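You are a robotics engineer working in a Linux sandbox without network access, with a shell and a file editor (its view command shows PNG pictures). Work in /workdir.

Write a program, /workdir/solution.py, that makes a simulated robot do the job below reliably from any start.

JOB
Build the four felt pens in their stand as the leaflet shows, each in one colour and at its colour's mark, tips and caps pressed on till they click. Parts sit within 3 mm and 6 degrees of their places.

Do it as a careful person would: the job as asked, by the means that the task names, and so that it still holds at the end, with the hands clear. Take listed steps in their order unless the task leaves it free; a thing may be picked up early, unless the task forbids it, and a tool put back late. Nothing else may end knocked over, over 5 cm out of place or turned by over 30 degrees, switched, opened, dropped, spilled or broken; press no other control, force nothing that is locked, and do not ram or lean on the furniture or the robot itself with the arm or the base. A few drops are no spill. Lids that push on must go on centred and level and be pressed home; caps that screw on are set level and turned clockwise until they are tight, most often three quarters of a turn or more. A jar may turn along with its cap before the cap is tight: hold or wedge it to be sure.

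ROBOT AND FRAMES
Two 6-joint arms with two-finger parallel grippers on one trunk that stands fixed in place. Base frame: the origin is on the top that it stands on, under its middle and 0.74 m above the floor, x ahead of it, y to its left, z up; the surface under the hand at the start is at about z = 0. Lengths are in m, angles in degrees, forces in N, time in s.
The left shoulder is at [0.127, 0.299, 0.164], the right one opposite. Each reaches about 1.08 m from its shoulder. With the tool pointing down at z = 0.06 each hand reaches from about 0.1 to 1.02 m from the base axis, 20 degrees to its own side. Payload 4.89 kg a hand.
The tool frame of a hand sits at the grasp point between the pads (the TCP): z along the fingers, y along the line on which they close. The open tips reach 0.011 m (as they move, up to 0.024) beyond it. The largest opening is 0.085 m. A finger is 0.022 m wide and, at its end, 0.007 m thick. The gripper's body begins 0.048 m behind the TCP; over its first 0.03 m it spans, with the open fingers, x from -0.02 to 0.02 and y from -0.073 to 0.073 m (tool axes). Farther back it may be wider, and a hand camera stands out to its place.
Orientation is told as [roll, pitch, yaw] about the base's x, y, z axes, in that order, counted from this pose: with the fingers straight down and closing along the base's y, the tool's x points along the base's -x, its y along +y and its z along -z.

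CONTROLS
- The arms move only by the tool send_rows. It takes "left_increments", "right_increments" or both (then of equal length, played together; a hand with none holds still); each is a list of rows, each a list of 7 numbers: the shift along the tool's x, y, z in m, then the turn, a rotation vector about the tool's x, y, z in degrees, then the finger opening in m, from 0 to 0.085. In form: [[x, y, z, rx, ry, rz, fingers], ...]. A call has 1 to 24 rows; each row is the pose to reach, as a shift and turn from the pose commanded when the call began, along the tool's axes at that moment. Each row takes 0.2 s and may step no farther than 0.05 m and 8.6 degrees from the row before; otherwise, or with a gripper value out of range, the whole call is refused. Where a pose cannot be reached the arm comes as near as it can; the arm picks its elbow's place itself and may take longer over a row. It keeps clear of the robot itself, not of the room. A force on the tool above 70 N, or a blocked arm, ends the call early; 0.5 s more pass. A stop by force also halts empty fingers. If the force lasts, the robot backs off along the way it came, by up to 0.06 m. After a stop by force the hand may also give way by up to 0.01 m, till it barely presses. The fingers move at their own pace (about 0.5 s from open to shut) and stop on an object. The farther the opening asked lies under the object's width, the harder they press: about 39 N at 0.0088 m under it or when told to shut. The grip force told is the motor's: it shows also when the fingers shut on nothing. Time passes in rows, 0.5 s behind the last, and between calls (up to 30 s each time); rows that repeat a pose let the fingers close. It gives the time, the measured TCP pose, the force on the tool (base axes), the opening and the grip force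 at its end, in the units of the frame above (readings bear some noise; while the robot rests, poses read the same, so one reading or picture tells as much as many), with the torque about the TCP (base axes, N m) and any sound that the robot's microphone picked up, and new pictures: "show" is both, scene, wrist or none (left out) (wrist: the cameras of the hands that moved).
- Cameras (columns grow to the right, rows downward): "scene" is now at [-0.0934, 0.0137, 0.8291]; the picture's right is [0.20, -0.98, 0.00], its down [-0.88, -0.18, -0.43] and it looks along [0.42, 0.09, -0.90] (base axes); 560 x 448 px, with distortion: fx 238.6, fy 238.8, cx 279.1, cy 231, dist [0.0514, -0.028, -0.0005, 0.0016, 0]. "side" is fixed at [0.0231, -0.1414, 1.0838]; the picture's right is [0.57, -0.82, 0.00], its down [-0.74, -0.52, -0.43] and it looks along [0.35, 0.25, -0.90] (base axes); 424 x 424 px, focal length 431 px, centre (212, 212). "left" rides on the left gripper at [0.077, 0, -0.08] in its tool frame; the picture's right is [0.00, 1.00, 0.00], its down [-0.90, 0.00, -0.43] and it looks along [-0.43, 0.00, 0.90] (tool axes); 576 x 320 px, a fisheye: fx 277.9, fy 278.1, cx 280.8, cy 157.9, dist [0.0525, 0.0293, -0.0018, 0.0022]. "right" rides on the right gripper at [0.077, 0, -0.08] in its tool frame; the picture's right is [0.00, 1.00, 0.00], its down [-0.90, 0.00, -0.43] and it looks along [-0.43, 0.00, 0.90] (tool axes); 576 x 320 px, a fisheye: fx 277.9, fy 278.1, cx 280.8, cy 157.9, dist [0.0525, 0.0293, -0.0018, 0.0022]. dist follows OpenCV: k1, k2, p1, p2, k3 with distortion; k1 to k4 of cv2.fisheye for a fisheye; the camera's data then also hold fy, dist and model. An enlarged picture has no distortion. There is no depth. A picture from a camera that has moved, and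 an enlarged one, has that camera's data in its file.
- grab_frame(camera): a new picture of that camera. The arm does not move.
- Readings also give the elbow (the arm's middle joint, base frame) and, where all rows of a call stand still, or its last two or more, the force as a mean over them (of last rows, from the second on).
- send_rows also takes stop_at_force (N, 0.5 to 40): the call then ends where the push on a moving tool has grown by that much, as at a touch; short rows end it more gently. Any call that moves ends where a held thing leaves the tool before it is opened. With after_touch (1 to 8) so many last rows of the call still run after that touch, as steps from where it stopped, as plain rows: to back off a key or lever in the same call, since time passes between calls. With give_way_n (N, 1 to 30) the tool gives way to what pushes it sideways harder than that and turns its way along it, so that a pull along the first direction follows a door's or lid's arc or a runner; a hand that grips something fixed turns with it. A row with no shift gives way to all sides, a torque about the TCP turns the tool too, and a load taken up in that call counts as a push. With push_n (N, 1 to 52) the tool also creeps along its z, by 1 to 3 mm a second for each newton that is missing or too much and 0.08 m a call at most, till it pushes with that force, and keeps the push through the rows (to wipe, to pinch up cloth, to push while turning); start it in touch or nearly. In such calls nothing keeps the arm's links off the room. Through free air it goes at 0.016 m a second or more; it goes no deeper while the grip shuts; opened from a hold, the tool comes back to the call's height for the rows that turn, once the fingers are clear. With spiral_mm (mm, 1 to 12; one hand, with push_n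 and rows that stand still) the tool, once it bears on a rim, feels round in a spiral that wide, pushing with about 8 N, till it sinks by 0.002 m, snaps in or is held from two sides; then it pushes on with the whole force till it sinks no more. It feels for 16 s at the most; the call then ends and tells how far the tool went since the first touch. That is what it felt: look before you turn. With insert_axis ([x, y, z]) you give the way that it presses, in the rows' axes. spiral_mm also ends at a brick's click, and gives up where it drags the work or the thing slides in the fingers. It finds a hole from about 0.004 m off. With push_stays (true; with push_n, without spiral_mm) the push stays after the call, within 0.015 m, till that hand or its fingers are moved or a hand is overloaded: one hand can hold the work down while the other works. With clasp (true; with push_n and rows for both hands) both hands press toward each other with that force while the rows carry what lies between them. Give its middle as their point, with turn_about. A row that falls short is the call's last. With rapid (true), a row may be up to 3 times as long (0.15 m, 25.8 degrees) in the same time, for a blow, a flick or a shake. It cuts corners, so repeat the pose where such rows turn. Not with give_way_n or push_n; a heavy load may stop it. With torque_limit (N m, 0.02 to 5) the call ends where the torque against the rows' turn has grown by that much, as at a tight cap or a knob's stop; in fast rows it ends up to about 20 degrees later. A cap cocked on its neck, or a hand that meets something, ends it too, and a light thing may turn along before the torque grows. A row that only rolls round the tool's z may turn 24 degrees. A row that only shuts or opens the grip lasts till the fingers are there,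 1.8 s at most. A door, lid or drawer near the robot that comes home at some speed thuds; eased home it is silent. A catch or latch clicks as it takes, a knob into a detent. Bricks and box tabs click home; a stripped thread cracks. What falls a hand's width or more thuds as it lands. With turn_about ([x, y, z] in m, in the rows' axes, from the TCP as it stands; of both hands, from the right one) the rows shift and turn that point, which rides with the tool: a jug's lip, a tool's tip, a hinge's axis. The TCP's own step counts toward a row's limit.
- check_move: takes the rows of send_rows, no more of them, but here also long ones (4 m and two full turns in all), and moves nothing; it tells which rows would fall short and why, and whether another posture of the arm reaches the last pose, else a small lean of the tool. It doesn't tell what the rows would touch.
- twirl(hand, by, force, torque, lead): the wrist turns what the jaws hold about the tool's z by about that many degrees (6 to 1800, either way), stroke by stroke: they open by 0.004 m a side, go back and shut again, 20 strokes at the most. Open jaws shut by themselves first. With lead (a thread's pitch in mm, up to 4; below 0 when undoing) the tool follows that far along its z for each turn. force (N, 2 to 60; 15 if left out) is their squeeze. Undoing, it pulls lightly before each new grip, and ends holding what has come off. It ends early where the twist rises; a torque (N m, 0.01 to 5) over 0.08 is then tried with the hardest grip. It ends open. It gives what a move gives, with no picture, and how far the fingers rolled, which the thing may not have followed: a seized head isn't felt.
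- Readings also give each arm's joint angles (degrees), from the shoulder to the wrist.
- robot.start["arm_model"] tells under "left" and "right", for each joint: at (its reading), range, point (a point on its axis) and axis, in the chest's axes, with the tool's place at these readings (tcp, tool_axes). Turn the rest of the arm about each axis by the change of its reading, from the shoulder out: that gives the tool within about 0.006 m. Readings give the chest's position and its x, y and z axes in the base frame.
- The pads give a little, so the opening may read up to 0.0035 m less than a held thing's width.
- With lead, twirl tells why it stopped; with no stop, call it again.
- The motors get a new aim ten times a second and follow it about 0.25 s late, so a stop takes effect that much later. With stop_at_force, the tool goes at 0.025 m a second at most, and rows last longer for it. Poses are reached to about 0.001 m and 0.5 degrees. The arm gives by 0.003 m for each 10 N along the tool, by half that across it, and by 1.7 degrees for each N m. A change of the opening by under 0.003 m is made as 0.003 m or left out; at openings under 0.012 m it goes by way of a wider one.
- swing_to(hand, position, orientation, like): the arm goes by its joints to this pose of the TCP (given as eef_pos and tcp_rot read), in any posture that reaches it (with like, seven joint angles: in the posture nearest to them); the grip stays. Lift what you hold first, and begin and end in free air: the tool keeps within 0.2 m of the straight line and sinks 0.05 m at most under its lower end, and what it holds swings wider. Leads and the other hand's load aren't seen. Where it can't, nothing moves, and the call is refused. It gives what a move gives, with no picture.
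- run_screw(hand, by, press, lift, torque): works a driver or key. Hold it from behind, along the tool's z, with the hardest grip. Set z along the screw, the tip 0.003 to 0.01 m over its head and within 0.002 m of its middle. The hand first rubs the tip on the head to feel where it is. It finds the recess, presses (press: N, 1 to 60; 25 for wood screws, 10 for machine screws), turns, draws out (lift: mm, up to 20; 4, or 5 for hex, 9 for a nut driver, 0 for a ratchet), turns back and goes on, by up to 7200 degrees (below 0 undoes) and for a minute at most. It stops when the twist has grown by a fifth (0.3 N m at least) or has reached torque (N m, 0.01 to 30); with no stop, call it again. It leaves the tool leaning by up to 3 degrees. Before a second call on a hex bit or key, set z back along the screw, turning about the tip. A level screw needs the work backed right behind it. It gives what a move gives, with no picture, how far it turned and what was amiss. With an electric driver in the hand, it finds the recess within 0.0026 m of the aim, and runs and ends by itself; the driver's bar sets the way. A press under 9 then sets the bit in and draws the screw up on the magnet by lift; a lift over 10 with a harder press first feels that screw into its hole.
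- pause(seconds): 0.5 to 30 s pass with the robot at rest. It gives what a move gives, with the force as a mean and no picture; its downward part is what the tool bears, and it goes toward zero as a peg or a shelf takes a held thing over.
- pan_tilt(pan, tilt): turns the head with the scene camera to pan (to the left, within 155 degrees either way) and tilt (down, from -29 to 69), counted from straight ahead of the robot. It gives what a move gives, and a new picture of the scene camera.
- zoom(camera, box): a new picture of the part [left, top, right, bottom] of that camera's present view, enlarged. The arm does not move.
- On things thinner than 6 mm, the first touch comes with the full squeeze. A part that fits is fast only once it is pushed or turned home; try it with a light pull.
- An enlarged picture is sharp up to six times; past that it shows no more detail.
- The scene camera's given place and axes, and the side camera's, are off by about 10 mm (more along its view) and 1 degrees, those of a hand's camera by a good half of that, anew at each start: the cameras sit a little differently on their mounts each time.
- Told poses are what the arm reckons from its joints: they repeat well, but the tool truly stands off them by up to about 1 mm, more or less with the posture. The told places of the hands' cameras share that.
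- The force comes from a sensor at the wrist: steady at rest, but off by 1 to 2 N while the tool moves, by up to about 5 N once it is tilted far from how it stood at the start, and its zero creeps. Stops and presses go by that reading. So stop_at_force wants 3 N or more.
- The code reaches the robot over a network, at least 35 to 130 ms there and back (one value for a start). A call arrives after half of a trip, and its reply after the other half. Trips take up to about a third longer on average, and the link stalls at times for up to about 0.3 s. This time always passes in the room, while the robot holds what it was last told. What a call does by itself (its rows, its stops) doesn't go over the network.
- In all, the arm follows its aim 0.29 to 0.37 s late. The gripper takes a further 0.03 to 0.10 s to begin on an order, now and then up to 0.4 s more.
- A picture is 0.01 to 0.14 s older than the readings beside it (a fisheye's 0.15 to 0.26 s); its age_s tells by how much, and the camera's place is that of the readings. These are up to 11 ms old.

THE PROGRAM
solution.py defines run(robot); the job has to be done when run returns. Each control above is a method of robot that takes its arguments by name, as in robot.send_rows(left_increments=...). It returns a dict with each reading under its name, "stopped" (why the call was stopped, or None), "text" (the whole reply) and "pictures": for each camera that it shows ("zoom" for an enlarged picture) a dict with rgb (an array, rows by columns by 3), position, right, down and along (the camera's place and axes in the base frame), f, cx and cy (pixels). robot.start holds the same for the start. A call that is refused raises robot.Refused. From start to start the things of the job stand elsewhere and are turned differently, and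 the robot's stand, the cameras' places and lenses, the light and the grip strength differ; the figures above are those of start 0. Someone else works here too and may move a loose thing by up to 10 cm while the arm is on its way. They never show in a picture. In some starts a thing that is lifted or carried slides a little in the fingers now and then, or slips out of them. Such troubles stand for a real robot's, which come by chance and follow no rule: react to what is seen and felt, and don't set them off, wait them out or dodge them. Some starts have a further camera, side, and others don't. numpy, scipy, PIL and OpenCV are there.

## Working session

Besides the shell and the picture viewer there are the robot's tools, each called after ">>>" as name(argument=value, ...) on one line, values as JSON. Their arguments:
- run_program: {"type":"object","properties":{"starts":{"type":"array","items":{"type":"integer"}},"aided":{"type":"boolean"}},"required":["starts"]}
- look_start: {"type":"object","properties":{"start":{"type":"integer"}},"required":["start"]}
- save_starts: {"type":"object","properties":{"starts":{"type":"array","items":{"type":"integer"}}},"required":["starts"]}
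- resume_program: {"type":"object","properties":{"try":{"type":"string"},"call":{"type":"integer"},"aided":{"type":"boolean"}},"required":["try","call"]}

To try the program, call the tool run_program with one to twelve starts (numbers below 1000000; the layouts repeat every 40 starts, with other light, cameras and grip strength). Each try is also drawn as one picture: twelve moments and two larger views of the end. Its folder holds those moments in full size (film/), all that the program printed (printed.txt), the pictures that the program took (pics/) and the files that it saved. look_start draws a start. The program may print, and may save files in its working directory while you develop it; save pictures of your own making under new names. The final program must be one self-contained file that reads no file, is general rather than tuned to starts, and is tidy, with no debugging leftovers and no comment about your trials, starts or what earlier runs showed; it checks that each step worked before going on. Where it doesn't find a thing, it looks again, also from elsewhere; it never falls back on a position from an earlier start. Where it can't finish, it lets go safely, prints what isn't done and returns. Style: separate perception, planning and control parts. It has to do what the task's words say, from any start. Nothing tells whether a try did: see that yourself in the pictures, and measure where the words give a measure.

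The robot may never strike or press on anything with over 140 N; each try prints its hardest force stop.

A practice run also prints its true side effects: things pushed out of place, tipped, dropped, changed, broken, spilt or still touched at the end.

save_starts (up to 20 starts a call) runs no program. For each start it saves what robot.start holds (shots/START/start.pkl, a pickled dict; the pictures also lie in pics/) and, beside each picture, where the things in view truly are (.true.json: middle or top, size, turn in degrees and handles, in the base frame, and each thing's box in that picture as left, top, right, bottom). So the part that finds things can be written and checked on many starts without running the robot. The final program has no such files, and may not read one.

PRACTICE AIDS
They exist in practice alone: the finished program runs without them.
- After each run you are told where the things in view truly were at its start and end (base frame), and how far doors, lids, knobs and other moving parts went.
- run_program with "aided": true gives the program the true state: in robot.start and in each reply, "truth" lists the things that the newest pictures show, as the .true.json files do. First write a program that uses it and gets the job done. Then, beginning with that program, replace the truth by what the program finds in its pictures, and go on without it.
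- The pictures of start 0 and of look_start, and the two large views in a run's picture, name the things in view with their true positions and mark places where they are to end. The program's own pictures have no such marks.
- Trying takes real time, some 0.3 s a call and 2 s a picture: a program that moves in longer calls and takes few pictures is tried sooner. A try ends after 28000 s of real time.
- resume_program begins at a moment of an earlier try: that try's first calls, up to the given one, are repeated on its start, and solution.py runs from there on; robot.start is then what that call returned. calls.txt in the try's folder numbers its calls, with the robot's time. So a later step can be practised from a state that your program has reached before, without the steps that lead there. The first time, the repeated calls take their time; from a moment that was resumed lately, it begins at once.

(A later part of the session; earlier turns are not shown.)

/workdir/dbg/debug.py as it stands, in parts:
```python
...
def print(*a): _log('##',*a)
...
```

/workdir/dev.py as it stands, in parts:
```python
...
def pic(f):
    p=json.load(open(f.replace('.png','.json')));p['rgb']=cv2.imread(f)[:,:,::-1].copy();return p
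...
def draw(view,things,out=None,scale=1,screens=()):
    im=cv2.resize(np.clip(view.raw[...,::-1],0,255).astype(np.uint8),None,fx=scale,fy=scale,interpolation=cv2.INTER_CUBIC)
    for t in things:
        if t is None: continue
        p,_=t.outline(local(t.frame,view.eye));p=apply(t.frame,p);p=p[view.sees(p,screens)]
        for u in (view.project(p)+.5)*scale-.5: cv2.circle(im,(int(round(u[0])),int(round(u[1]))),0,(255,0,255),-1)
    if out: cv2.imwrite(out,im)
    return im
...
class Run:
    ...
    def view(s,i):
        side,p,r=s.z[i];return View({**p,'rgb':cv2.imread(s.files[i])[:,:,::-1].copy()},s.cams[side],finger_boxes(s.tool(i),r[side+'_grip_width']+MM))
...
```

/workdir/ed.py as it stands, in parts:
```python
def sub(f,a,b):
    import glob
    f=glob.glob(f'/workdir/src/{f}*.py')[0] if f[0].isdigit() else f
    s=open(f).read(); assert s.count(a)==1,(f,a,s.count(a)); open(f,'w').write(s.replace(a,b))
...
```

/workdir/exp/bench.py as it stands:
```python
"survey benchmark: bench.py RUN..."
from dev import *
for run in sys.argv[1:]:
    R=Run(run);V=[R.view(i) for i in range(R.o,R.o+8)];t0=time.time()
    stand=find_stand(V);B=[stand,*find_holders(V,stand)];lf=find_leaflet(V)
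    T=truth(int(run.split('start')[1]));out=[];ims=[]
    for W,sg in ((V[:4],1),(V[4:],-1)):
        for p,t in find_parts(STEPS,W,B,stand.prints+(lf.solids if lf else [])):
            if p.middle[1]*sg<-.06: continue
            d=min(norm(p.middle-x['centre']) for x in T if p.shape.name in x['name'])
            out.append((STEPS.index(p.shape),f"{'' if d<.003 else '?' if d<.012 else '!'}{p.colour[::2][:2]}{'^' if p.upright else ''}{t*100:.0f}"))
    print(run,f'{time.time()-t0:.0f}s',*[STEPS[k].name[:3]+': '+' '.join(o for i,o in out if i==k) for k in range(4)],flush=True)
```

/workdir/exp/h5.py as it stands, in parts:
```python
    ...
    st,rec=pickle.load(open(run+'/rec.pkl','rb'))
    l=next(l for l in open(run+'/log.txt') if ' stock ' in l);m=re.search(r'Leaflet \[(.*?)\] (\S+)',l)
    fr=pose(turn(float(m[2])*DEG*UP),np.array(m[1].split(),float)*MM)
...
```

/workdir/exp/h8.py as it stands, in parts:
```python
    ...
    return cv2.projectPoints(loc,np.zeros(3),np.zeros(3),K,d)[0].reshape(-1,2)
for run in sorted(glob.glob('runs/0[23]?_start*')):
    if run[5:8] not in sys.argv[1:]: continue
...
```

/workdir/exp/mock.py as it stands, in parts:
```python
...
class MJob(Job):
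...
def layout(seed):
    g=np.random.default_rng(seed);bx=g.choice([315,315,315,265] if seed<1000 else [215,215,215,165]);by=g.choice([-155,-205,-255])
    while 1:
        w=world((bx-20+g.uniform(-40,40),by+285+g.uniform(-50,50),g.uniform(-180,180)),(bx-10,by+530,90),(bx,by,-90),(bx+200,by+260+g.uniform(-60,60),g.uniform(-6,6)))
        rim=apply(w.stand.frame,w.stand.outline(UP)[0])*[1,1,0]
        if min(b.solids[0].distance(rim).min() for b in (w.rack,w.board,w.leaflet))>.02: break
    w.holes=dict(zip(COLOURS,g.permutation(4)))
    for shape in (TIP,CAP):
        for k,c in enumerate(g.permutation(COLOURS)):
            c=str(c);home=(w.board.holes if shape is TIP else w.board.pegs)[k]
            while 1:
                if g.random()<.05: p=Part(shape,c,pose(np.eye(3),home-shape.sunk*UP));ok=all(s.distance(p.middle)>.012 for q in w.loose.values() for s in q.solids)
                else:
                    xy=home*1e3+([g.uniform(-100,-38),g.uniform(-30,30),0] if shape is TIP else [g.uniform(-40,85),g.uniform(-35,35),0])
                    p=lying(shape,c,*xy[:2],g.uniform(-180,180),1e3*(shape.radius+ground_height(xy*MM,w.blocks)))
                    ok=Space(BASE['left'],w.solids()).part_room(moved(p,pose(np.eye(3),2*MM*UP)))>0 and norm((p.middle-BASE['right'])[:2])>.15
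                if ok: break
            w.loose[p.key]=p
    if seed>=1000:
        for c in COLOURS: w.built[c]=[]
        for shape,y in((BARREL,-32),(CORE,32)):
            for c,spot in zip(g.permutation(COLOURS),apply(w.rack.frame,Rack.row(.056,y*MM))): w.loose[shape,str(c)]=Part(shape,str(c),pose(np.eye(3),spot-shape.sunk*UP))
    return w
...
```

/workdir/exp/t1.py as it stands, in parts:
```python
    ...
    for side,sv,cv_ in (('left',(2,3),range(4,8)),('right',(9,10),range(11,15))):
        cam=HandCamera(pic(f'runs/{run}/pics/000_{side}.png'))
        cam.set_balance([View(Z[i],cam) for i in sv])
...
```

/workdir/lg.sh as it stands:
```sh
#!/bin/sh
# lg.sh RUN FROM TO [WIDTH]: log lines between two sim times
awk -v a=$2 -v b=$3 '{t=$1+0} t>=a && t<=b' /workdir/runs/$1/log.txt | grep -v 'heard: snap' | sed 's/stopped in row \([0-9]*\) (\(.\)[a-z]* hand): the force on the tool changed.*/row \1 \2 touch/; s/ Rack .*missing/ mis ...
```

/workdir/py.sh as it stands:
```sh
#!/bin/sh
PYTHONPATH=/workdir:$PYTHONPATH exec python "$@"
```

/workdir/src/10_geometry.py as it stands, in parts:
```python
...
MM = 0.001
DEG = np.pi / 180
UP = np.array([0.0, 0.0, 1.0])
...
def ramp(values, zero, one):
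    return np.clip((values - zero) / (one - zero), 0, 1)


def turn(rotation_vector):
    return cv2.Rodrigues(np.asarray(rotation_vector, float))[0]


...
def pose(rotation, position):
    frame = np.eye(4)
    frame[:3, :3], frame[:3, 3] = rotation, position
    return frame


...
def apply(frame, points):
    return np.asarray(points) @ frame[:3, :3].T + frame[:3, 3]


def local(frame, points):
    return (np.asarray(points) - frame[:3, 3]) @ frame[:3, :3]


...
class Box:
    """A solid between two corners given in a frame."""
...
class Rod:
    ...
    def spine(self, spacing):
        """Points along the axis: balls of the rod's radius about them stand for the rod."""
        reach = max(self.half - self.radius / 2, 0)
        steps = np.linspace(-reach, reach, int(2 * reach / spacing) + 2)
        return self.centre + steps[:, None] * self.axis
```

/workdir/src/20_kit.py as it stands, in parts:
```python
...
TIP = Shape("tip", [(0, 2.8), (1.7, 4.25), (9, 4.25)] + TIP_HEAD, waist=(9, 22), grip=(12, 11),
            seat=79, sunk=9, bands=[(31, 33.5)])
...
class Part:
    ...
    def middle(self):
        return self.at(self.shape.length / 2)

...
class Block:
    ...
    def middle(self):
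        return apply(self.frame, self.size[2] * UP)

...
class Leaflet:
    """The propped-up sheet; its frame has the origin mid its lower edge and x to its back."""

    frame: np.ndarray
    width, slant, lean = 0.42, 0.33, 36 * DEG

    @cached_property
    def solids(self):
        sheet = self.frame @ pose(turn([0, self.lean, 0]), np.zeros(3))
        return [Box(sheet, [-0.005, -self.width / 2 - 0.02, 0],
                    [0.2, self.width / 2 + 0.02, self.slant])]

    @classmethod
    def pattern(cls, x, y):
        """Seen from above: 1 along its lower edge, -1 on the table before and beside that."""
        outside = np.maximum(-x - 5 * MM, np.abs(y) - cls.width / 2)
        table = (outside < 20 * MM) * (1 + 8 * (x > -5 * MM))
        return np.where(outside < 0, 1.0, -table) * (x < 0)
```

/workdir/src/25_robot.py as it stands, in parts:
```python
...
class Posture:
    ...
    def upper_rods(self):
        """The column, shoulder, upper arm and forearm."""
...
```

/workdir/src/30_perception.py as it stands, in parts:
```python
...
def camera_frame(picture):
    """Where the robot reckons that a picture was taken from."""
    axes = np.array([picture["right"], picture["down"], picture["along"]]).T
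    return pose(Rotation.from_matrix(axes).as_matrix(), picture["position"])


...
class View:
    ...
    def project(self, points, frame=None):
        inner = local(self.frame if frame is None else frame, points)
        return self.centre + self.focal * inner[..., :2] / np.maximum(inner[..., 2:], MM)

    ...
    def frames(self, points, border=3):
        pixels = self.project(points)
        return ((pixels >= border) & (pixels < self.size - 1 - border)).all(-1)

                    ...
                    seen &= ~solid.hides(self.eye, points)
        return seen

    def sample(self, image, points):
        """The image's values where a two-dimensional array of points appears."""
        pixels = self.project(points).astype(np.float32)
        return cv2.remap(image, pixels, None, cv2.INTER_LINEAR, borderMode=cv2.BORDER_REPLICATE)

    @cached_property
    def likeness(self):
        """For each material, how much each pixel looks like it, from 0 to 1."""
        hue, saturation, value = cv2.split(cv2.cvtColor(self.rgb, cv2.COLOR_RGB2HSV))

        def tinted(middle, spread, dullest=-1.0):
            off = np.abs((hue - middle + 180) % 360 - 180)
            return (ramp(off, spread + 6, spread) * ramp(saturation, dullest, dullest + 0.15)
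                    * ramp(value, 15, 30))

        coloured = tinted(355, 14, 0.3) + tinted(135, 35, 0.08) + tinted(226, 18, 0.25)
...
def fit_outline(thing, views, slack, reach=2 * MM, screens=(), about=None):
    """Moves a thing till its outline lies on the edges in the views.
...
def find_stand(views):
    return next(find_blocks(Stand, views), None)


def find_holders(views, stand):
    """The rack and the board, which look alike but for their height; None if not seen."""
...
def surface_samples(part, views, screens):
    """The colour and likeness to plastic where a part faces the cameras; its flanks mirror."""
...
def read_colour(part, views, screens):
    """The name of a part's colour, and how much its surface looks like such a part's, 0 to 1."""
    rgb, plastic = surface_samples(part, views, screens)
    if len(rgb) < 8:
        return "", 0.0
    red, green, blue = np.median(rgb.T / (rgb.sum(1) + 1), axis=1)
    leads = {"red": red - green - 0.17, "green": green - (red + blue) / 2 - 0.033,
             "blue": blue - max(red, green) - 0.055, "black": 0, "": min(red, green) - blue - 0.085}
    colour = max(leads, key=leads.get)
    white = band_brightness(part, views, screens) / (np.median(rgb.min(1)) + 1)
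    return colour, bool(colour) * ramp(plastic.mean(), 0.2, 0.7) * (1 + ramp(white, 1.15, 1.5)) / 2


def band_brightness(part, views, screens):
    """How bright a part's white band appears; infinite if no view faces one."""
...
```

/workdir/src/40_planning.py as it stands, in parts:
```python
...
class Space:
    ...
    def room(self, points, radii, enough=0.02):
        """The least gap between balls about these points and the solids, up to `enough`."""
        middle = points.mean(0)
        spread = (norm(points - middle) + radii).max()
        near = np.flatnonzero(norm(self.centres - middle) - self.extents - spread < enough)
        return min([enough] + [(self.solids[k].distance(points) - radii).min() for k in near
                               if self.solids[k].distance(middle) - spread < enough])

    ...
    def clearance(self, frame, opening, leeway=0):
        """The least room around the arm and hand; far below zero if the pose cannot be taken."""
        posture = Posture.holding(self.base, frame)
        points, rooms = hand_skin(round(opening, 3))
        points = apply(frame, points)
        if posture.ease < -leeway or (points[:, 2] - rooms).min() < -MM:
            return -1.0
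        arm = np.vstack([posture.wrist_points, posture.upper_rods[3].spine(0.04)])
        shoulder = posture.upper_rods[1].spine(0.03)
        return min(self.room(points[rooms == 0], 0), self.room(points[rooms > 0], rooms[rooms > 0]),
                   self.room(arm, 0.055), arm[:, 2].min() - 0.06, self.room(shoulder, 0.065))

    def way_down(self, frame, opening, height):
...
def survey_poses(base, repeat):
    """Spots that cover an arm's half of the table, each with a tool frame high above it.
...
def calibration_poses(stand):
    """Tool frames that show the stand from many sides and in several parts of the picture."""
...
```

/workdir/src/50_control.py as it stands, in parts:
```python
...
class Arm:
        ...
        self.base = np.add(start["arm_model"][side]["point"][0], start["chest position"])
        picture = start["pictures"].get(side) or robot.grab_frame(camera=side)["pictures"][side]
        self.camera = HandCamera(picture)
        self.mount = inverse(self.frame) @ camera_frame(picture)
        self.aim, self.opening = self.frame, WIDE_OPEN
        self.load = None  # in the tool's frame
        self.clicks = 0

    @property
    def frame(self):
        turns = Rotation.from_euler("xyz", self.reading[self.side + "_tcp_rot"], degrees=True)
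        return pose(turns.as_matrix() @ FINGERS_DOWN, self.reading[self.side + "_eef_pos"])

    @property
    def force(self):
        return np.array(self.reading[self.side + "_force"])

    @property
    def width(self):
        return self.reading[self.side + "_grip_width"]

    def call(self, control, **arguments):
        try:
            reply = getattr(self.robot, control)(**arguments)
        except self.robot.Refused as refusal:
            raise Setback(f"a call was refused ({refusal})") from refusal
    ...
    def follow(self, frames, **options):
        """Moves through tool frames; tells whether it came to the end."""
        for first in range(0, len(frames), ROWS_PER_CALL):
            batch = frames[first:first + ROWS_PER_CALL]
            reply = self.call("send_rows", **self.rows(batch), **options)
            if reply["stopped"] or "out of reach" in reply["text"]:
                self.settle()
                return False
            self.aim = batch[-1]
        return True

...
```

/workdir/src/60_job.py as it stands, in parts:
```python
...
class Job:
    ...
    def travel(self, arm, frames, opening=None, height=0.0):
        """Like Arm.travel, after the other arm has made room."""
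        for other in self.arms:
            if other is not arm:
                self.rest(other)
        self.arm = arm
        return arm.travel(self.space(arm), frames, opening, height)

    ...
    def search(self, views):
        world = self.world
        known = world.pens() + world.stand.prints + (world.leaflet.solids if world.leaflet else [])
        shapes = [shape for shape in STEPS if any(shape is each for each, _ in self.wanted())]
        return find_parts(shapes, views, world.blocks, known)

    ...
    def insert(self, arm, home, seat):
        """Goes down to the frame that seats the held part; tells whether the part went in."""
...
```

```bash
cd /workdir && cat ed.py | head -30; python - <<'EOF'
import sys; sys.path.insert(0,'/workdir')
from ed import *
sub('20','''    width, slant, lean = 0.42, 0.33, 36 * DEG

    @cached_property
    def solids(self):
        sheet = self.frame @ pose(turn([0, self.lean, 0]), np.zeros(3))
        return [Box(sheet, [-0.005, -self.width / 2 - 0.02, 0],
                    [0.2, self.width / 2 + 0.02, self.slant])]
''','''    width, slant, lean = 0.42, 0.3, 29 * DEG

    @cached_property
    def solids(self):
        """The sheet with a margin that grows toward its top, as a touch of it is not felt."""
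        sheet = self.frame @ pose(turn([0, self.lean - 3 * DEG, 0]), np.zeros(3))
        return [Box(sheet, [-0.01, -self.width / 2 - 0.03, 0],
                    [0.2, self.width / 2 + 0.03, self.slant + 0.012])]
''')
sub('40','''        arm = np.vstack([posture.wrist_points, posture.upper_rods[3].spine(0.04)])
        shoulder = posture.upper_rods[1].spine(0.03)
        return min(self.room(points[rooms == 0], 0), self.room(points[rooms > 0], rooms[rooms > 0]),
                   self.room(arm, 0.055), arm[:, 2].min() - 0.06, self.room(shoulder, 0.065))
''','''        (arm, girths), shoulder = posture.arm_skin, posture.upper_rods[1].spine(0.03)
        return min(self.room(points[rooms == 0], 0), self.room(points[rooms > 0], rooms[rooms > 0]),
                   self.room(arm, girths), (arm[:, 2] - girths).min() - 0.005,
                   self.room(shoulder, 0.065))
''')
sub('25','''    @cached_property
    def ease(self):
''','''    @property
    def arm_skin(self):
        """Points along the wrist and forearm, each with the room it needs, more near the work."""
        forearm = self.upper_rods[3].spine(0.04)
        extra = np.r_[np.zeros(len(self.wrist_points)), ramp(forearm[:, 2], 0.4, 0.3)]
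        return np.vstack([self.wrist_points, forearm]), 0.055 + 0.025 * extra

    @cached_property
    def ease(self):
''')
sub('50','''            if reply["stopped"] or "out of reach" in reply["text"]:
''','''            leant = "leant" in reply["text"]
            if leant:
                print(f"The {self.side} arm leant on something.")
            if leant or reply["stopped"] or "out of reach" in reply["text"]:
''')
EOF
./lg.sh 030_start135 700 1010 150 | grep -v 'pick False'; echo -----; ./lg.sh 030_start126 655 760 150 | grep -v 'pick False'; echo ----; ./lg.sh 030_start132 525 620 150
```

```text
def sub(f,a,b):
    import glob
    f=glob.glob(f'/workdir/src/{f}*.py')[0] if f[0].isdigit() else f
    s=open(f).read(); assert s.count(a)==1,(f,a,s.count(a)); open(f,'w').write(s.replace(a,b))
def block(f,start,end,new):
    "replaces from the text `start` up to (not including) the text `end`"
    import glob
    f=glob.glob(f'/workdir/src/{f}*.py')[0] if f[0].isdigit() else f
    s=open(f).read(); assert s.count(start)==1,(f,start,s.count(start)); i=s.index(start); j=s.index(end,i+1) if end else len(s)
    open(f,'w').write(s[:i]+new+s[j:])
713s c418 z54   seen gre-tip:0.91
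713s c418 z54 inspect green tip [281.9 -433.8 6.8] yaw 1 pitch 0.4 moved [0.0 -0.4 -0.8]
713s c418 z54 roll False green tip
738s c426 z55   confirm left green tip [-1.1 -0.4 0.0] 0.96 tilt 0 open [30.0]
743s c429 z55   stop: row 7 l touch
744s c430 z55   gap [-0.4] F [0.1 -0.1 -0.8] stand 0.73 [0.3 0.5 0.6]
750s c433 z55 roll True green tip
777s c446 z57   seen gre-tip:0.92
777s c446 z57 inspect green tip [281.9 -437.7 7.2] yaw 1 pitch 0.2 moved [-0.1 4.1 0.4]
777s c446 z57 roll False green tip
804s c454 z58   confirm left green tip [-1.2 -0.2 0.0] 0.93 tilt 0 open [30.0]
809s c457 z58   stop: row 7 l touch
810s c458 z58   gap [-1.2] F [0.1 0.5 -0.9] stand 0.73 [0.3 0.5 0.6]
816s c461 z58 roll True green tip
878s c512 z70   seen red-cap:0.88 gre-tip:0.86 bla-tip:0.80 red-tip:0.78 blu-cap:0.76 bla-cap:0.74 gre-cap:0.69
878s c512 z70 stock Stand [263.5 22.1 0.5] 11.8 missing ['blue tip']
910s c519 z71   gap [-4.3] F [0.9 0.5 0.4] stand 0.83 [-0.1 0.1 -0.4]
913s c521 z71 ## Looking again, since the blue tip is missing.
913s c521 z71   last fits {'Stand': 0.83, 'Board': 0.5, 'Part': 0.34} red tip [240.3 -351.7 21.1] yaw -103 pitch -44.0 0.27
968s c561 z79   seen red-cap:0.97 blu-cap:0.92 gre-tip:0.91 gre-cap:0.82 bla-tip:0.80 bla-cap:0.77 blu-tip:0.53 red-tip:0.50
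968s c561 z79   seen red-cap:0.98
968s c561 z79 stock Stand [263.1 22.1 0.5] 11.8 missing []
968s c561 z79 inspect blue tip [282.7 -220.8 26.0] yaw 18 pitch 89.3 moved [0.0 0.0 0.0]
1007s c570 z80   confirm right blue tip [-0.3 0.3 1.3] 0.98 tilt 0 open [18.0]
-----
656s c402 z50   press 1 zero 0.0 10.9/-0 9.7/-0 8.9/2 8.5/4 7.8/6 7.1/8 6.7/10 6.3/12 6.2/14 5.0/16 4.5/19 4.4/21 3.9/23 3.6/25 -0.1/20 0.1/14 0.7/6 0
656s c402 z50 insert True red tip off [-0.6 0.0 -0.1] F [0.0 -0.9 0.6]
659s c404 z50 DONE red tip 1
674s c415 z52   seen gre-tip:0.78
674s c415 z52 inspect green tip [235.7 -279.6 7.3] yaw -96 pitch -2.9 moved [-0.3 0.1 0.7]
683s c420 z53 ## Looking again, since the green tip is not where it was.
683s c420 z53   last fits {'Stand': 0.87, 'Board': 0.78, 'Part': 0.0} black tip [235.7 -279.6 7.3] yaw -96 pitch -2.9 0.00
738s c459 z61   seen gre-cap:0.89 bla-tip:0.84 gre-tip:0.84 bla-cap:0.83 blu-cap:0.82 red-cap:0.79 bla-tip:0.72 blu-tip:0.59 bla-cap:0.51 bla-cap:0.47
738s c459 z61   seen gre-cap:0.95 bla-cap:0.93 red-cap:0.93 bla-tip:0.85 gre-tip:0.85 blu-tip:0.80
738s c459 z61 stock Stand [314.6 133.1 -0.6] -124.4 missing []
----
527s c318 z43   stop: row 7 l touch
528s c319 z43   gap [-0.4] F [0.0 0.1 0.1] stand 0.93 [0.2 0.2 0.0]
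530s c320 z43 DONE blue ink core 0
543s c330 z45   seen 
543s c330 z45 ## Looking again, since the black ink core is not where it was.
543s c330 z45   last fits {'Stand': 0.93, 'Board': 0.63, 'Part': 0.64, 'Rack': 0.57} black ink core [309.6 249.2 -1.5] yaw 83 pitch 0.4 0.26
593s c368 z53   seen gre-cap:0.83 red-cap:0.82 bla-tip:0.74 blu-tip:0.64 bla-ink:0.63 bla-ink:0.58 red-tip:0.56 bla-tip:0.46
593s c368 z53   seen bla-cap:0.97 gre-cap:0.91 blu-cap:0.88 red-tip:0.87 red-cap:0.84 bla-tip:0.83 gre-tip:0.81 blu-tip:0.76 bla-tip:0.52 gre-cap:0.45
593s c368 z53 stock Stand [242.7 92.7 0.7] -153.7 missing []
593s c368 z53 inspect black ink core [231.7 413.5 39.3] yaw 60 pitch 89.1 moved [0.0 0.0 0.0]
```

```bash
sleep 20; cat /tmp/bash_jobs.1000/b7b87de1e723/stdout; wc -l /tmp/m0?.txt; tail -2 /tmp/m0a.txt | cut -c1-200
```

```text
0
72
  24 /tmp/m0a.txt
  24 /tmp/m0b.txt
  48 total
  24 /tmp/m0a.txt
  24 /tmp/m0b.txt
  48 total
22 21s L R R R Rt RlayRt Lt Rt
23 27s RlayR R RlayR R Rt Rt Rt Rt
```

```bash
cd /workdir; cat > exp/h9.py <<'EOF'
from dev import *
R=Run('030_start126');ims=[draw(R.view(z),[]) for z in (51,52,53)]
R=Run('030_start135');ims+=[draw(R.view(z),[]) for z in (59,60,61)]
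sheet(ims,cols=3,w=380)
EOF
./py.sh exp/h9.py; ./lg.sh 030_start126 738 830 150 | grep -v 'pick False'; grep -c . runs/030_start135/log.txt; ./lg.sh 030_start135 150 175 260;  (./py.sh exp/mock.py 0 24 > /tmp/m1a.txt 2>&1 &) ; (./py.sh exp/mock.py 24 48 > /tmp/m1b.txt 2>&1 &)
```

```text
738s c459 z61   seen gre-cap:0.89 bla-tip:0.84 gre-tip:0.84 bla-cap:0.83 blu-cap:0.82 red-cap:0.79 bla-tip:0.72 blu-tip:0.59 bla-cap:0.51 bla-cap:0.47
738s c459 z61   seen gre-cap:0.95 bla-cap:0.93 red-cap:0.93 bla-tip:0.85 gre-tip:0.85 blu-tip:0.80
738s c459 z61 stock Stand [314.6 133.1 -0.6] -124.4 missing []
781s c473 z63   seen gre-tip:0.93
781s c473 z63 inspect green tip [210.3 -186.8 6.9] yaw -94 pitch -0.1 moved [-0.4 0.1 0.6]
809s c482 z64   confirm left green tip [-0.9 -0.1 0.0] 0.98 tilt 45 open [20.6]
818s c488 z64 pick True left green tip w [13.7] [5.0 -0.6 32.6][-0.71 -0.00 -0.71]
828s c493 z65   held 0.87 foot [0.7 -0.5 0.5] tilt [-0.1 0.8 0.1]
828s c493 z65   seat [365.1 193.1 82.7] stand 0.92 [-0.6 0.3 0.2] pen 0.80 [0.6 -0.2 -0.0]
334
157s c106 z22 calib 7 [263.3 21.3 29.9] [0.2 -0.8 -4.6] [-0.15 -0.18 -0.27]
157s c106 z22   seen red-cap:0.99 bla-ink:0.85 red-ink:0.84 gre-ink:0.84 blu-bar:0.82 blu-ink:0.73 gre-bar:0.73 bla-bar:0.69 red-bar:0.69
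157s c106 z22   seen red-cap:0.97 blu-cap:0.94 gre-tip:0.91 gre-cap:0.84 red-ink:0.83 bla-tip:0.80 red-tip:0.79 bla-cap:0.76 bla-bar:0.65 bla-tip:0.57
157s c106 z22 stock Stand [263.3 21.9 0.6] 11.8 missing ['blue tip']
157s c106 z22 inspect red barrel [331.6 323.6 48.0] yaw 89 pitch 89.2 moved [0.0 0.0 0.0]
```

View /workdir/pics/m.png

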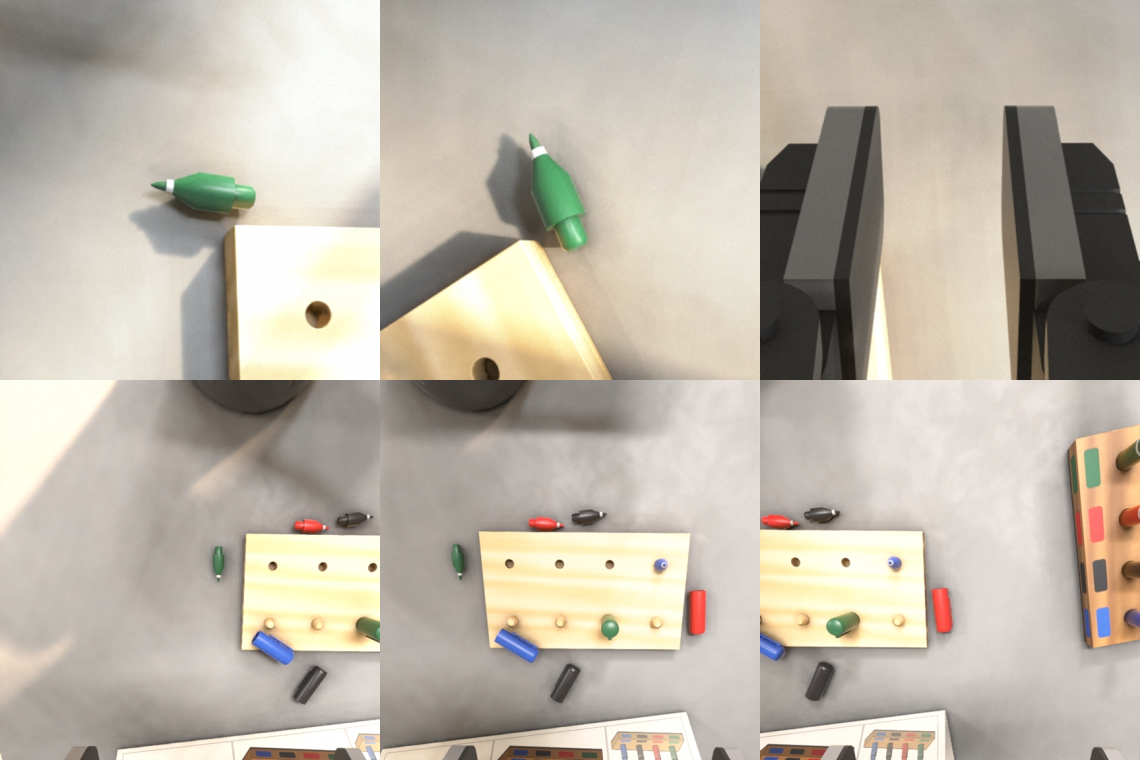

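```bash
cd /workdir && cat > exp/h10.py <<'EOF'
from dev import *
ims=[]
for run,z0s in (('030_start135',(5,59,72)),('029_start102',(5,)),('030_start126',(5,))):
  R=Run(run);V=[R.view(z) for z in range(1,9)];stand=find_stand(V);B=[stand,*find_holders(V,stand)];scr=[b.solids[0] for b in B]
  for z0 in z0s:
    W=[R.view(z) for z in range(z0,z0+4)]
    for g in B[2].slots:
        if g.shape is not TIP: continue
        q,sup=fit_outline(g,W,(3,3,1,1,1,1),2*MM,scr);rgb,pl=surface_samples(q,W,scr)
        if sup<.55 or len(rgb)<8: continue
        print(run,z0,g.middle*1e3,(q.middle-g.middle)*1e3,f'sup {sup:.2f} plastic {pl.mean():.2f} rgb',np.median(rgb,axis=0),'chroma',100*np.median(rgb.T/(rgb.sum(1)+1),axis=1),'white',round(band_brightness(q,W,scr)/(np.median(rgb.min(1))+1),2),read_colour(q,W,scr))
        for v in W:
            if v.frames(q.middle[None],20)[0]: ims.append(cv2.getRectSubPix(draw(v,[q],scale=4),(180,180),tuple(map(float,4*v.project(q.middle[None])[0]))))
sheet(ims[:24],cols=6,w=180)
EOF
./py.sh exp/h10.py
```

```text
030_start135 5 [ 282.4 -220.8   27.2] [ 0.4 -0.1  0.1] sup 0.57 plastic 0.50 rgb [138.5 147.3 198.8] chroma [28.8 30.5 40.5] white inf ('blue', np.float64(0.6087600189447404))
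030_start135 59 [ 282.4 -220.8   27.2] [ 0.3 -0.4 -0.3] sup 0.61 plastic 0.62 rgb [115.4 125.5 183.5] chroma [27.6 30.  42.2] white inf ('blue', np.float64(0.8369115200638773))
030_start135 72 [ 282.4 -220.8   27.2] [ 0.3 -0.3 -0.3] sup 0.58 plastic 0.53 rgb [132.9 141.4 184.3] chroma [28.6 30.4 40.9] white inf ('blue', np.float64(0.6568794570793399))
029_start102 5 [ 282.8 -283.3   26.6] [ 0.1  0.1 -0.3] sup 0.79 plastic 0.71 rgb [188.9  98.5  92.2] chroma [47.5 26.6 24.4] white inf ('red', np.float64(1.0))
029_start102 5 [ 282.9 -227.3   26.6] [ 0.2 -0.  -0.1] sup 0.72 plastic 0.94 rgb [111.9 102.8  99.1] chroma [35.6 33.3 30.6] white inf ('black', np.float64(1.0))
030_start126 5 [283.3 -71.5  26.1] [ 0.4 -0.2 -0.3] sup 0.62 plastic 0.54 rgb [121.3 127.6 166.5] chroma [29.5 30.6 39.7] white inf ('blue', np.float64(0.678077329816867))
```

View /workdir/pics/m.png

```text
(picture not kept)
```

```bash
cd /workdir && python - <<'EOF'
import sys; sys.path.insert(0,'/workdir')
from ed import *
sub('30','''    return colour, bool(colour) * ramp(plastic.mean(), 0.2, 0.7) * (1 + ramp(white, 1.15, 1.5)) / 2
''','''    filled = ramp(plastic.mean(), 0.2, 0.7 if colour == "black" else 0.5)
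    return colour, bool(colour) * filled * (1 + ramp(white, 1.15, 1.5)) / 2
''')
EOF
cat /tmp/m1a.txt /tmp/m1b.txt | wc -l; cat /tmp/m1a.txt /tmp/m1b.txt | grep -o lay | wc -l;  cat /tmp/m1a.txt /tmp/m1b.txt | grep FAIL | cut -c1-250
(./py.sh exp/hard.py > /tmp/hard.txt 2>&1; ./py.sh exp/bench.py 026_start44 027_start91 027_start47 027_start84 >> /tmp/hard.txt 2>&1) & ./py.sh exp/bench.py 030_start135 030_start126 030_start132 030_start120 030_start125 030_start128 030_start137 030_start139 > /tmp/bench.txt 2>&1; wait; cat /tmp/hard.txt /tmp/bench.txt
```

```text
21
31
Still running in the background as job /tmp/bash_jobs.1000/107c4b2ad18b (pid 11609).
```

```bash
cat /tmp/bash_jobs.1000/107c4b2ad18b/rc 2>/dev/null; cat /tmp/hard.txt /tmp/bench.txt; cat /tmp/m1a.txt /tmp/m1b.txt | wc -l; cat /tmp/m1a.txt /tmp/m1b.txt | grep -o lay | wc -l;  cat /tmp/m1a.txt /tmp/m1b.txt | grep FAIL | cut -c1-250; ps aux --sort=-%cpu | head -6 | cut -c1-150
```

```text
0
0 15s [('black cap', array([-0.2, -0.1, -0.9]), -23, 0.77)] weak: []
1 3s [('black cap', array([-0.1, -0.3, -0.6]), -23, 0.82)] weak: []
2 24s [('green ink core', array([-0.2, -0.5, -0.4]), -89, 0.71)] weak: [('green cap', 0.57), ('red cap', 0.47)]
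3 25s [('blue ink core', array([ 1. , -0.4, -0.8]), -89, 0.72)] weak: []
4 49s [('green ink core', array([ 0.6,  0.1, -0.5]), 7, 0.8), ('black tip', array([  5. , -11.3, -11.5]), 52, 0.6)] weak: [('black tip', 0.6), ('black tip', 0.52), ('blue tip', 0.49)]
5 46s [('red barrel', array([-0.7,  1.2, -0.2]), 90, 0.61)] weak: []
6 32s [('black barrel', array([0.4, 0.6, 0. ]), 90, 0.68)] weak: []
7 81s [('black ink core', array([-0. , -0.9,  0.7]), 0, 0.66)] weak: [('blue tip', 0.49)]
026_start44 99s bar: rd^69 bu^58 ge^51 ba^48 ink: bu^72 ge^65 rd^64 ba^59 !ba^52 tip: !ba46 ba^82 bu82 rd^82 ge^82 !bu49 cap: rd96 !bu95 ge85 ba62
027_start91 84s bar: bu^78 ba^72 ge^71 rd^69 ink: ba^84 ge^84 bu^81 rd^77 tip: bu91 ba88 rd^82 ?ge54 cap: !bu90 ge89 rd87 ba52
027_start47 74s bar: ge^71 bu^67 rd^67 ba^66 ink: bu^85 ge^83 ba^82 rd^73 tip: !ba48 rd90 bu88 ge85 ba55 cap: rd^93 !bu86 ge85 ba^83
027_start84 88s bar: rd^79 bu^68 ba^68 ge^67 ink: ba^85 bu^83 ge^83 rd^81 !ba53 !ba^55 tip: !ba54 !ba49 bu78 ba^74 ge^74 rd^74 cap: ge90 !bu88 rd82 ba77
030_start135 100s bar: bu^82 ge^72 ba^70 rd^69 ink: ba^86 rd^84 ge^84 bu^73 tip: ge91 ba80 rd79 bu^57 cap: rd97 !bu94 ge^84 ?ba75
030_start126 92s bar: bu^86 rd^77 ba^69 ge^68 ink: ba^86 rd^84 ge^83 bu^81 tip: ba84 ge82 rd82 bu^63 cap: ge90 rd87 ba^85 !bu83
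030_start132 79s bar: rd^60 ge^57 ba^56 bu^56 ink: !bu^68 !ge^65 !ba65 ba^64 rd^61 tip: rd89 ba^85 ge84 bu^79 cap: ba^95 ge91 bu^90 rd87
030_start120 95s bar: bu^82 rd^69 ba^66 ge^64 ink: ba^83 rd^83 bu^83 ge^79 tip: !ba48 bu87 ge87 ba86 rd82 cap: rd88 !bu95 rd91 ba83 ge82
030_start125 80s bar: rd^82 bu^80 ge^78 ba^75 ink: ba^84 rd^84 bu^83 ge^82 !ba^56 tip: rd91 ge85 bu^83 ba78 !ba51 cap: !bu94 ge90 ba85 rd84
030_start128 92s bar: bu^77 ge^76 ba^74 rd^67 !ba^45 ink: ge^88 ba^86 bu^85 rd^84 !ba^48 !ba^61 tip: bu92 rd88 !ge^84 !ba^79 cap: bu95 rd88 ba86 ge68
030_start137 90s bar: bu^81 rd^77 ge^77 ba^75 ink: ba^87 ge^85 rd^84 bu^72 tip: rd93 ge82 ba76 bu75 cap: !bu87 rd81 ba^78 ge64
030_start139 85s bar: rd^80 bu^70 ge^68 ba^68 ink: rd^83 ba^82 ge^81 bu^73 tip: rd90 ge^86 bu79 ?ba65 cap: !bu89 ge^85 rd79 ?ba71
48
73
USER       PID %CPU %MEM    VSZ   RSS TTY      STAT START   TIME COMMAND
root         1  0.4  0.3  66684 14796 ?        S<Ll  2026   6:50 /process_api --firecracker-init --addr 0.0.0.0:2024 --max-ws-buffer-size 32768 --bloc
root      6772  0.3  0.0      0     0 ?        I     2026   2:24 [kdamond.0]
root        51  0.0  0.0      0     0 ?        S     2026   1:19 [kswapd0]
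root     11642  0.0  0.0      0     0 ?        I    07:33   0:00 [kworker/0:0-virtio_vsock]
```

```bash
cd /workdir && sed -i 's/(bx+200,by+260+g.uniform(-60,60),g.uniform(-6,6))/(bx+186,by+260+g.uniform(-60,60),g.uniform(-8,8))/' exp/mock.py && cat > exp/mockcal.py <<'EOF'
"how many survey and calibration poses each arm reaches: mockcal.py SEED..."
import sys;sys.path.insert(0,'/workdir/exp')
from mock import *
for seed in map(int,sys.argv[1:]):
    w=layout(seed);w.walls=np.array([max(w.leaflet.frame[0,3]+.21,.62),.7]);j=MJob(w);out=[]
    try:
        for a in j.arms:
            out.append((sum(j.travel(a,[g],.085) is not None for _,g in survey_poses(a.base,0)),''.join('x' if j.travel(a,[g]) is not None else '.' for g in calibration_poses(w.stand)),sum(j.travel(a,[g],.085) is not None for _,g in survey_poses(a.base,1))))
    except Setback as e: out.append(e)
    print(seed,w.leaflet.frame[:2,3]*1e3,w.stand.middle[:2]*1e3,out,flush=True)
EOF
(timeout 550 ./py.sh exp/mock.py 1000 1016 > /tmp/m2a.txt 2>&1 & timeout 550 ./py.sh exp/mockcal.py 0 1 2 3 1000 1001 1002 1003 1004 1005 1006 1007 1008 1009 > /tmp/m2b.txt 2>&1; wait); cut -c1-260 /tmp/m2a.txt /tmp/m2b.txt
```

```text
1000 58s L L L L L L L L rollL L L LlayL Rt Rt Rt LlayLt
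1001 123s L L L L later FAIL( there is no room to take the green ink core [123.  409.   38.5] 0 board [ 165. -205.]) L L FAIL( there is no room to take the red ink core [123.  353.   38.5] 0 board [ 165. -205.]) LlayR RlayR RlayR LlayR Rtt RlayRt RlayLt Rt
1002 49s L L L L L L L L R RlayR RlayR R RlayRt Rtt RlayRt Rt
1003 36s L L L L L L L L R rollR RlayL R Rt Rt Rtt Rt
1004 47s L L L L L L L L R R R rollrollrollR Rtt Rt LlayRt Rtt
1005 58s L L L L L L L L L rollR R RlayL Rt later Rtt Lt Lt
1006 47s L L L L L L L L RlayR L L RlayR LlayRtt Lt RlayRtt Lt
1007 47s L L L L L L L L L R R RlayR Rt RlayRtt Rt Ltt
1008 33s L L L L L L L L R L R L Rt Rt LlayRtt Rt
1009 38s L L L L L L L L RlayR LlayR L R Rt Rt Lt Rtt
0 [451.   92.6] [226.6  34.1] [(4, 'xxxxxxxxxxxxxxxxxx', 12), (4, 'xxxxxxxxxxxxxxxxxx', 12)]
1 [501.   32.4] [331.   44.4] [(4, 'xxxxxxxxxxxxxxxxxx', 12), (4, 'xxxxxxxxxxxxxxxxxx', 12)]
2 [451.   95.7] [217.  123.3] [(4, 'xxxxxxxxxxxxxxxxxx', 12), (4, 'xxx..xx..xxxx.xxx.', 12)]
3 [451.   58.6] [243.3  96. ] [(4, 'xxxxxxxxxxxxxxxxxx', 12), (4, 'xxxxxxx.xxxxxxxxx.', 12)]
1000 [401.   58.5] [203.3  77.1] [(4, 'xxxxxxxxxxxxxxxxxx', 12), (4, 'xxx.xxx.xxxxx.xxx.', 12)]
1001 [351.    4.1] [106.3  48.8] [(4, 'xxx....x.x.x...xxx', 11), (4, 'xxx......x.x...xx.', 11)]
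1002 [401.   43.3] [170.  42.] [(4, 'xxx.xx.xxxxxxx.xxx', 11), (4, 'xxx..x.x.xxxx.xxx.', 12)]
1003 [401.  135.3] [175.5 129.5] [(4, 'xxxxxxxxxxxxxxxxx.', 12), (4, 'xxx..x...xxxx...x.', 12)]
1004 [401.  119.5] [165.4  93.8] [(4, 'xxxxxx.xxxxxxxxxxx', 12), (4, 'xxx..x...xxxx..xx.', 12)]
1005 [401.  145.2] [229.4 108.7] [(4, 'xxxxxxxxxxxxxxxxxx', 10), (4, 'xxx..xx..xxxxxxxx.', 12)]
1006 [401.  91.] [203.1  59.8] [(4, 'xxxxxxxxxxxxxxxxxx', 12), (4, 'xxx.xxxxxxxxx.xxx.', 12)]
1007 [401.   50.2] [191.1  99.8] [(4, 'xxxxxxxxxxxxxxxxxx', 12), (4, 'xxx..x...xxxx.xxx.', 12)]
1008 [401. 163.] [220.  101.7] [(4, 'xxxxxxxxxxxxxxxxxx', 10), (4, 'xxx..xx.xxxxxxxxx.', 12)]
1009 [401.   63.3] [200.  129.8] [(4, 'xxxxxxxxxxxxxxxxxx', 11), (4, 'xxx..x...xxxx..xx.', 12)]
```

```bash
cd /workdir; cat > exp/h11.py <<'EOF'
from dev import *
import re
def proj(p,pts):
    fr=camera_frame(p);K=np.array([[p['f'],0,p['cx']],[0,p.get('fy',p['f']),p['cy']],[0,0,1]]);loc=local(fr,pts);d=np.array(p.get('dist',[0]*5),float)
    return cv2.fisheye.projectPoints(loc[None],np.zeros(3),np.zeros(3),K,d)[0].reshape(-1,2),loc[:,2].min()
best={}
for run in sorted(glob.glob('runs/0[23]?_start*')):
    try: l=next(l for l in open(run+'/log.txt') if ' stock ' in l and 'Leaflet' in l)
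    except Exception: continue
    m=re.search(r'Leaflet \[(.*?)\] (\S+)',l);fr=pose(turn(float(m[2])*DEG*UP),np.array(m[1].split(),float)*MM)@pose(turn([0,29*DEG,0]),np.zeros(3))
    y,z=np.meshgrid(np.linspace(-.04,-.23,285),np.linspace(.125,-.005,195));pts=apply(fr,np.stack([0*y,y,z],-1).reshape(-1,3))
    for side in('left','right'):
        p=pic(f'{run}/pics/000_{side}.png');c,zz=proj(p,apply(fr,[[0,-.08,.02],[0,-.2,.02],[0,-.2,.09],[0,-.08,.09]]))
        if zz<.02 or c.min()<0 or c[:,0].max()>575 or c[:,1].max()>215: continue
        a=cv2.contourArea(c.astype(np.float32));k=int(run.split('start')[1])%40
        if a>best.get(k,(0,))[0]:
            im=cv2.remap(p['rgb'][...,::-1],proj(p,pts)[0].reshape(195,285,2).astype(np.float32),None,cv2.INTER_CUBIC);cv2.putText(im,str(k),(4,20),0,.7,(0,0,255),2);best[k]=(a,im)
b=sorted(best.values(),key=lambda e:-e[0])[:16];print(len(best),[int(a) for a,_ in b]);sheet([i for _,i in b],cols=4,w=285)
EOF
./py.sh exp/h11.py
```

```text
30 [4979, 4785, 4741, 4645, 4602, 4555, 4426, 4263, 4214, 3925, 3902, 3806, 3780, 3706, 3571, 3545]
```

View /workdir/pics/m.png

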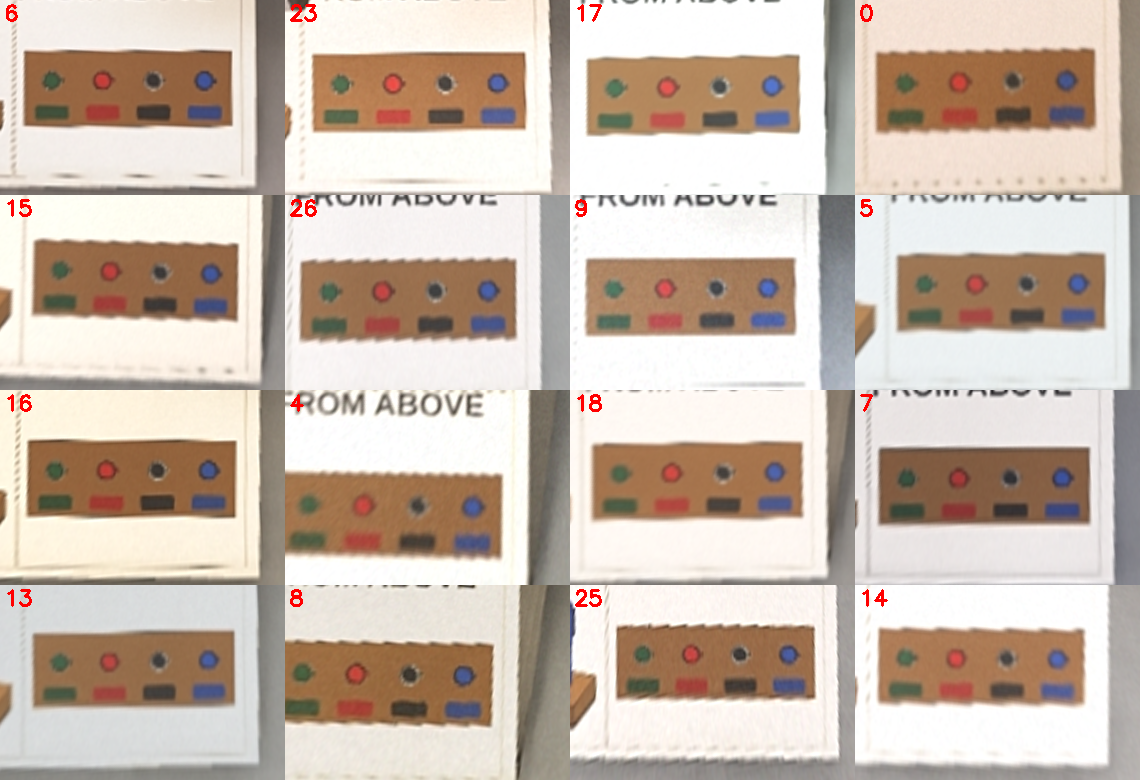

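```bash
cd /workdir && python - <<'EOF'
import glob,re,collections,numpy as np
D=collections.defaultdict(list)
for run in sorted(glob.glob('runs/0[23]?_start*')):
    if int(run[5:8])<24 or run[5:8]=='028': continue
    for l in open(run+'/log.txt'):
        m=re.search(r' stock .*Leaflet \[(\S+) (\S+) .*?\] (\S+)',l)
        if m: D[int(run.split('start')[1])%40].append([float(x) for x in m.groups()])
for k in sorted(D):
    a=np.array(D[k]);print(k,len(a),np.median(a,0).round(),(a-np.median(a,0)).min(0).round(),(a-np.median(a,0)).max(0).round())
EOF
```

```text
0 1 [507. 105.   5.] [0. 0. 0.] [0. 0. 0.]
1 40 [506. -12.   4.] [-2. -8.  0.] [ 1. 10.  1.]
2 2 [501. 137.  -6.] [ 0. -1.  0.] [0. 1. 0.]
3 1 [518. 114.   2.] [0. 0. 0.] [0. 0. 0.]
4 29 [450. 108.   8.] [-2. -6. -1.] [1. 5. 0.]
5 2 [517. 122.   2.] [-1. -4.  0.] [1. 4. 0.]
6 9 [502. 191.   2.] [-1. -3.  0.] [0. 4. 0.]
7 5 [524. -14.   0.] [-2. -3.  0.] [0. 0. 0.]
8 2 [503. 112.   6.] [-0. -1.  0.] [0. 1. 0.]
9 49 [525. 179.   0.] [-1. -3.  0.] [2. 7. 0.]
10 2 [504.  42.  -4.] [-0.  0.  0.] [0. 0. 0.]
11 18 [505.  26.   0.] [-2. -6. -3.] [21.  7.  0.]
12 3 [453.  -1.   7.] [  -1. -203.   -8.] [15.  9.  0.]
13 1 [514.  67.   0.] [0. 0. 0.] [0. 0. 0.]
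14 3 [513.  21.   4.] [-0. -0.  0.] [0. 0. 0.]
15 10 [ 500. -347.    7.] [ -2. -31.  -2.] [  9. 261.   2.]
16 48 [522.  12.  -1.] [-2. -6.  0.] [1. 5. 0.]
17 2 [513.  41.   2.] [-1. -1.  0.] [1. 1. 0.]
18 16 [511.  61.   1.] [-2. -4. -1.] [1. 2. 0.]
19 3 [508.  45.   3.] [-1. -3.  0.] [0. 9. 0.]
20 4 [507.  92.   0.] [-0. -2.  0.] [1. 2. 0.]
21 2 [500.  32.  -3.] [-0. -2.  0.] [0. 2. 0.]
22 8 [513.  53.   2.] [-1. -5.  0.] [1. 5. 0.]
23 1 [523. 181.   0.] [0. 0. 0.] [0. 0. 0.]
24 3 [524. -12.  -1.] [-0. -0.  0.] [0. 0. 0.]
25 2 [456.  42.  -5.] [-1. -1.  0.] [1. 1. 0.]
26 1 [503.  72.  -6.] [0. 0. 0.] [0. 0. 0.]
27 4 [519.  90.   2.] [-1. -2.  0.] [1. 3. 0.]
28 3 [503.  56.  -7.] [-0. -2.  0.] [1. 6. 0.]
29 4 [406.  68.   0.] [-1. -1.  0.] [1. 1. 0.]
```

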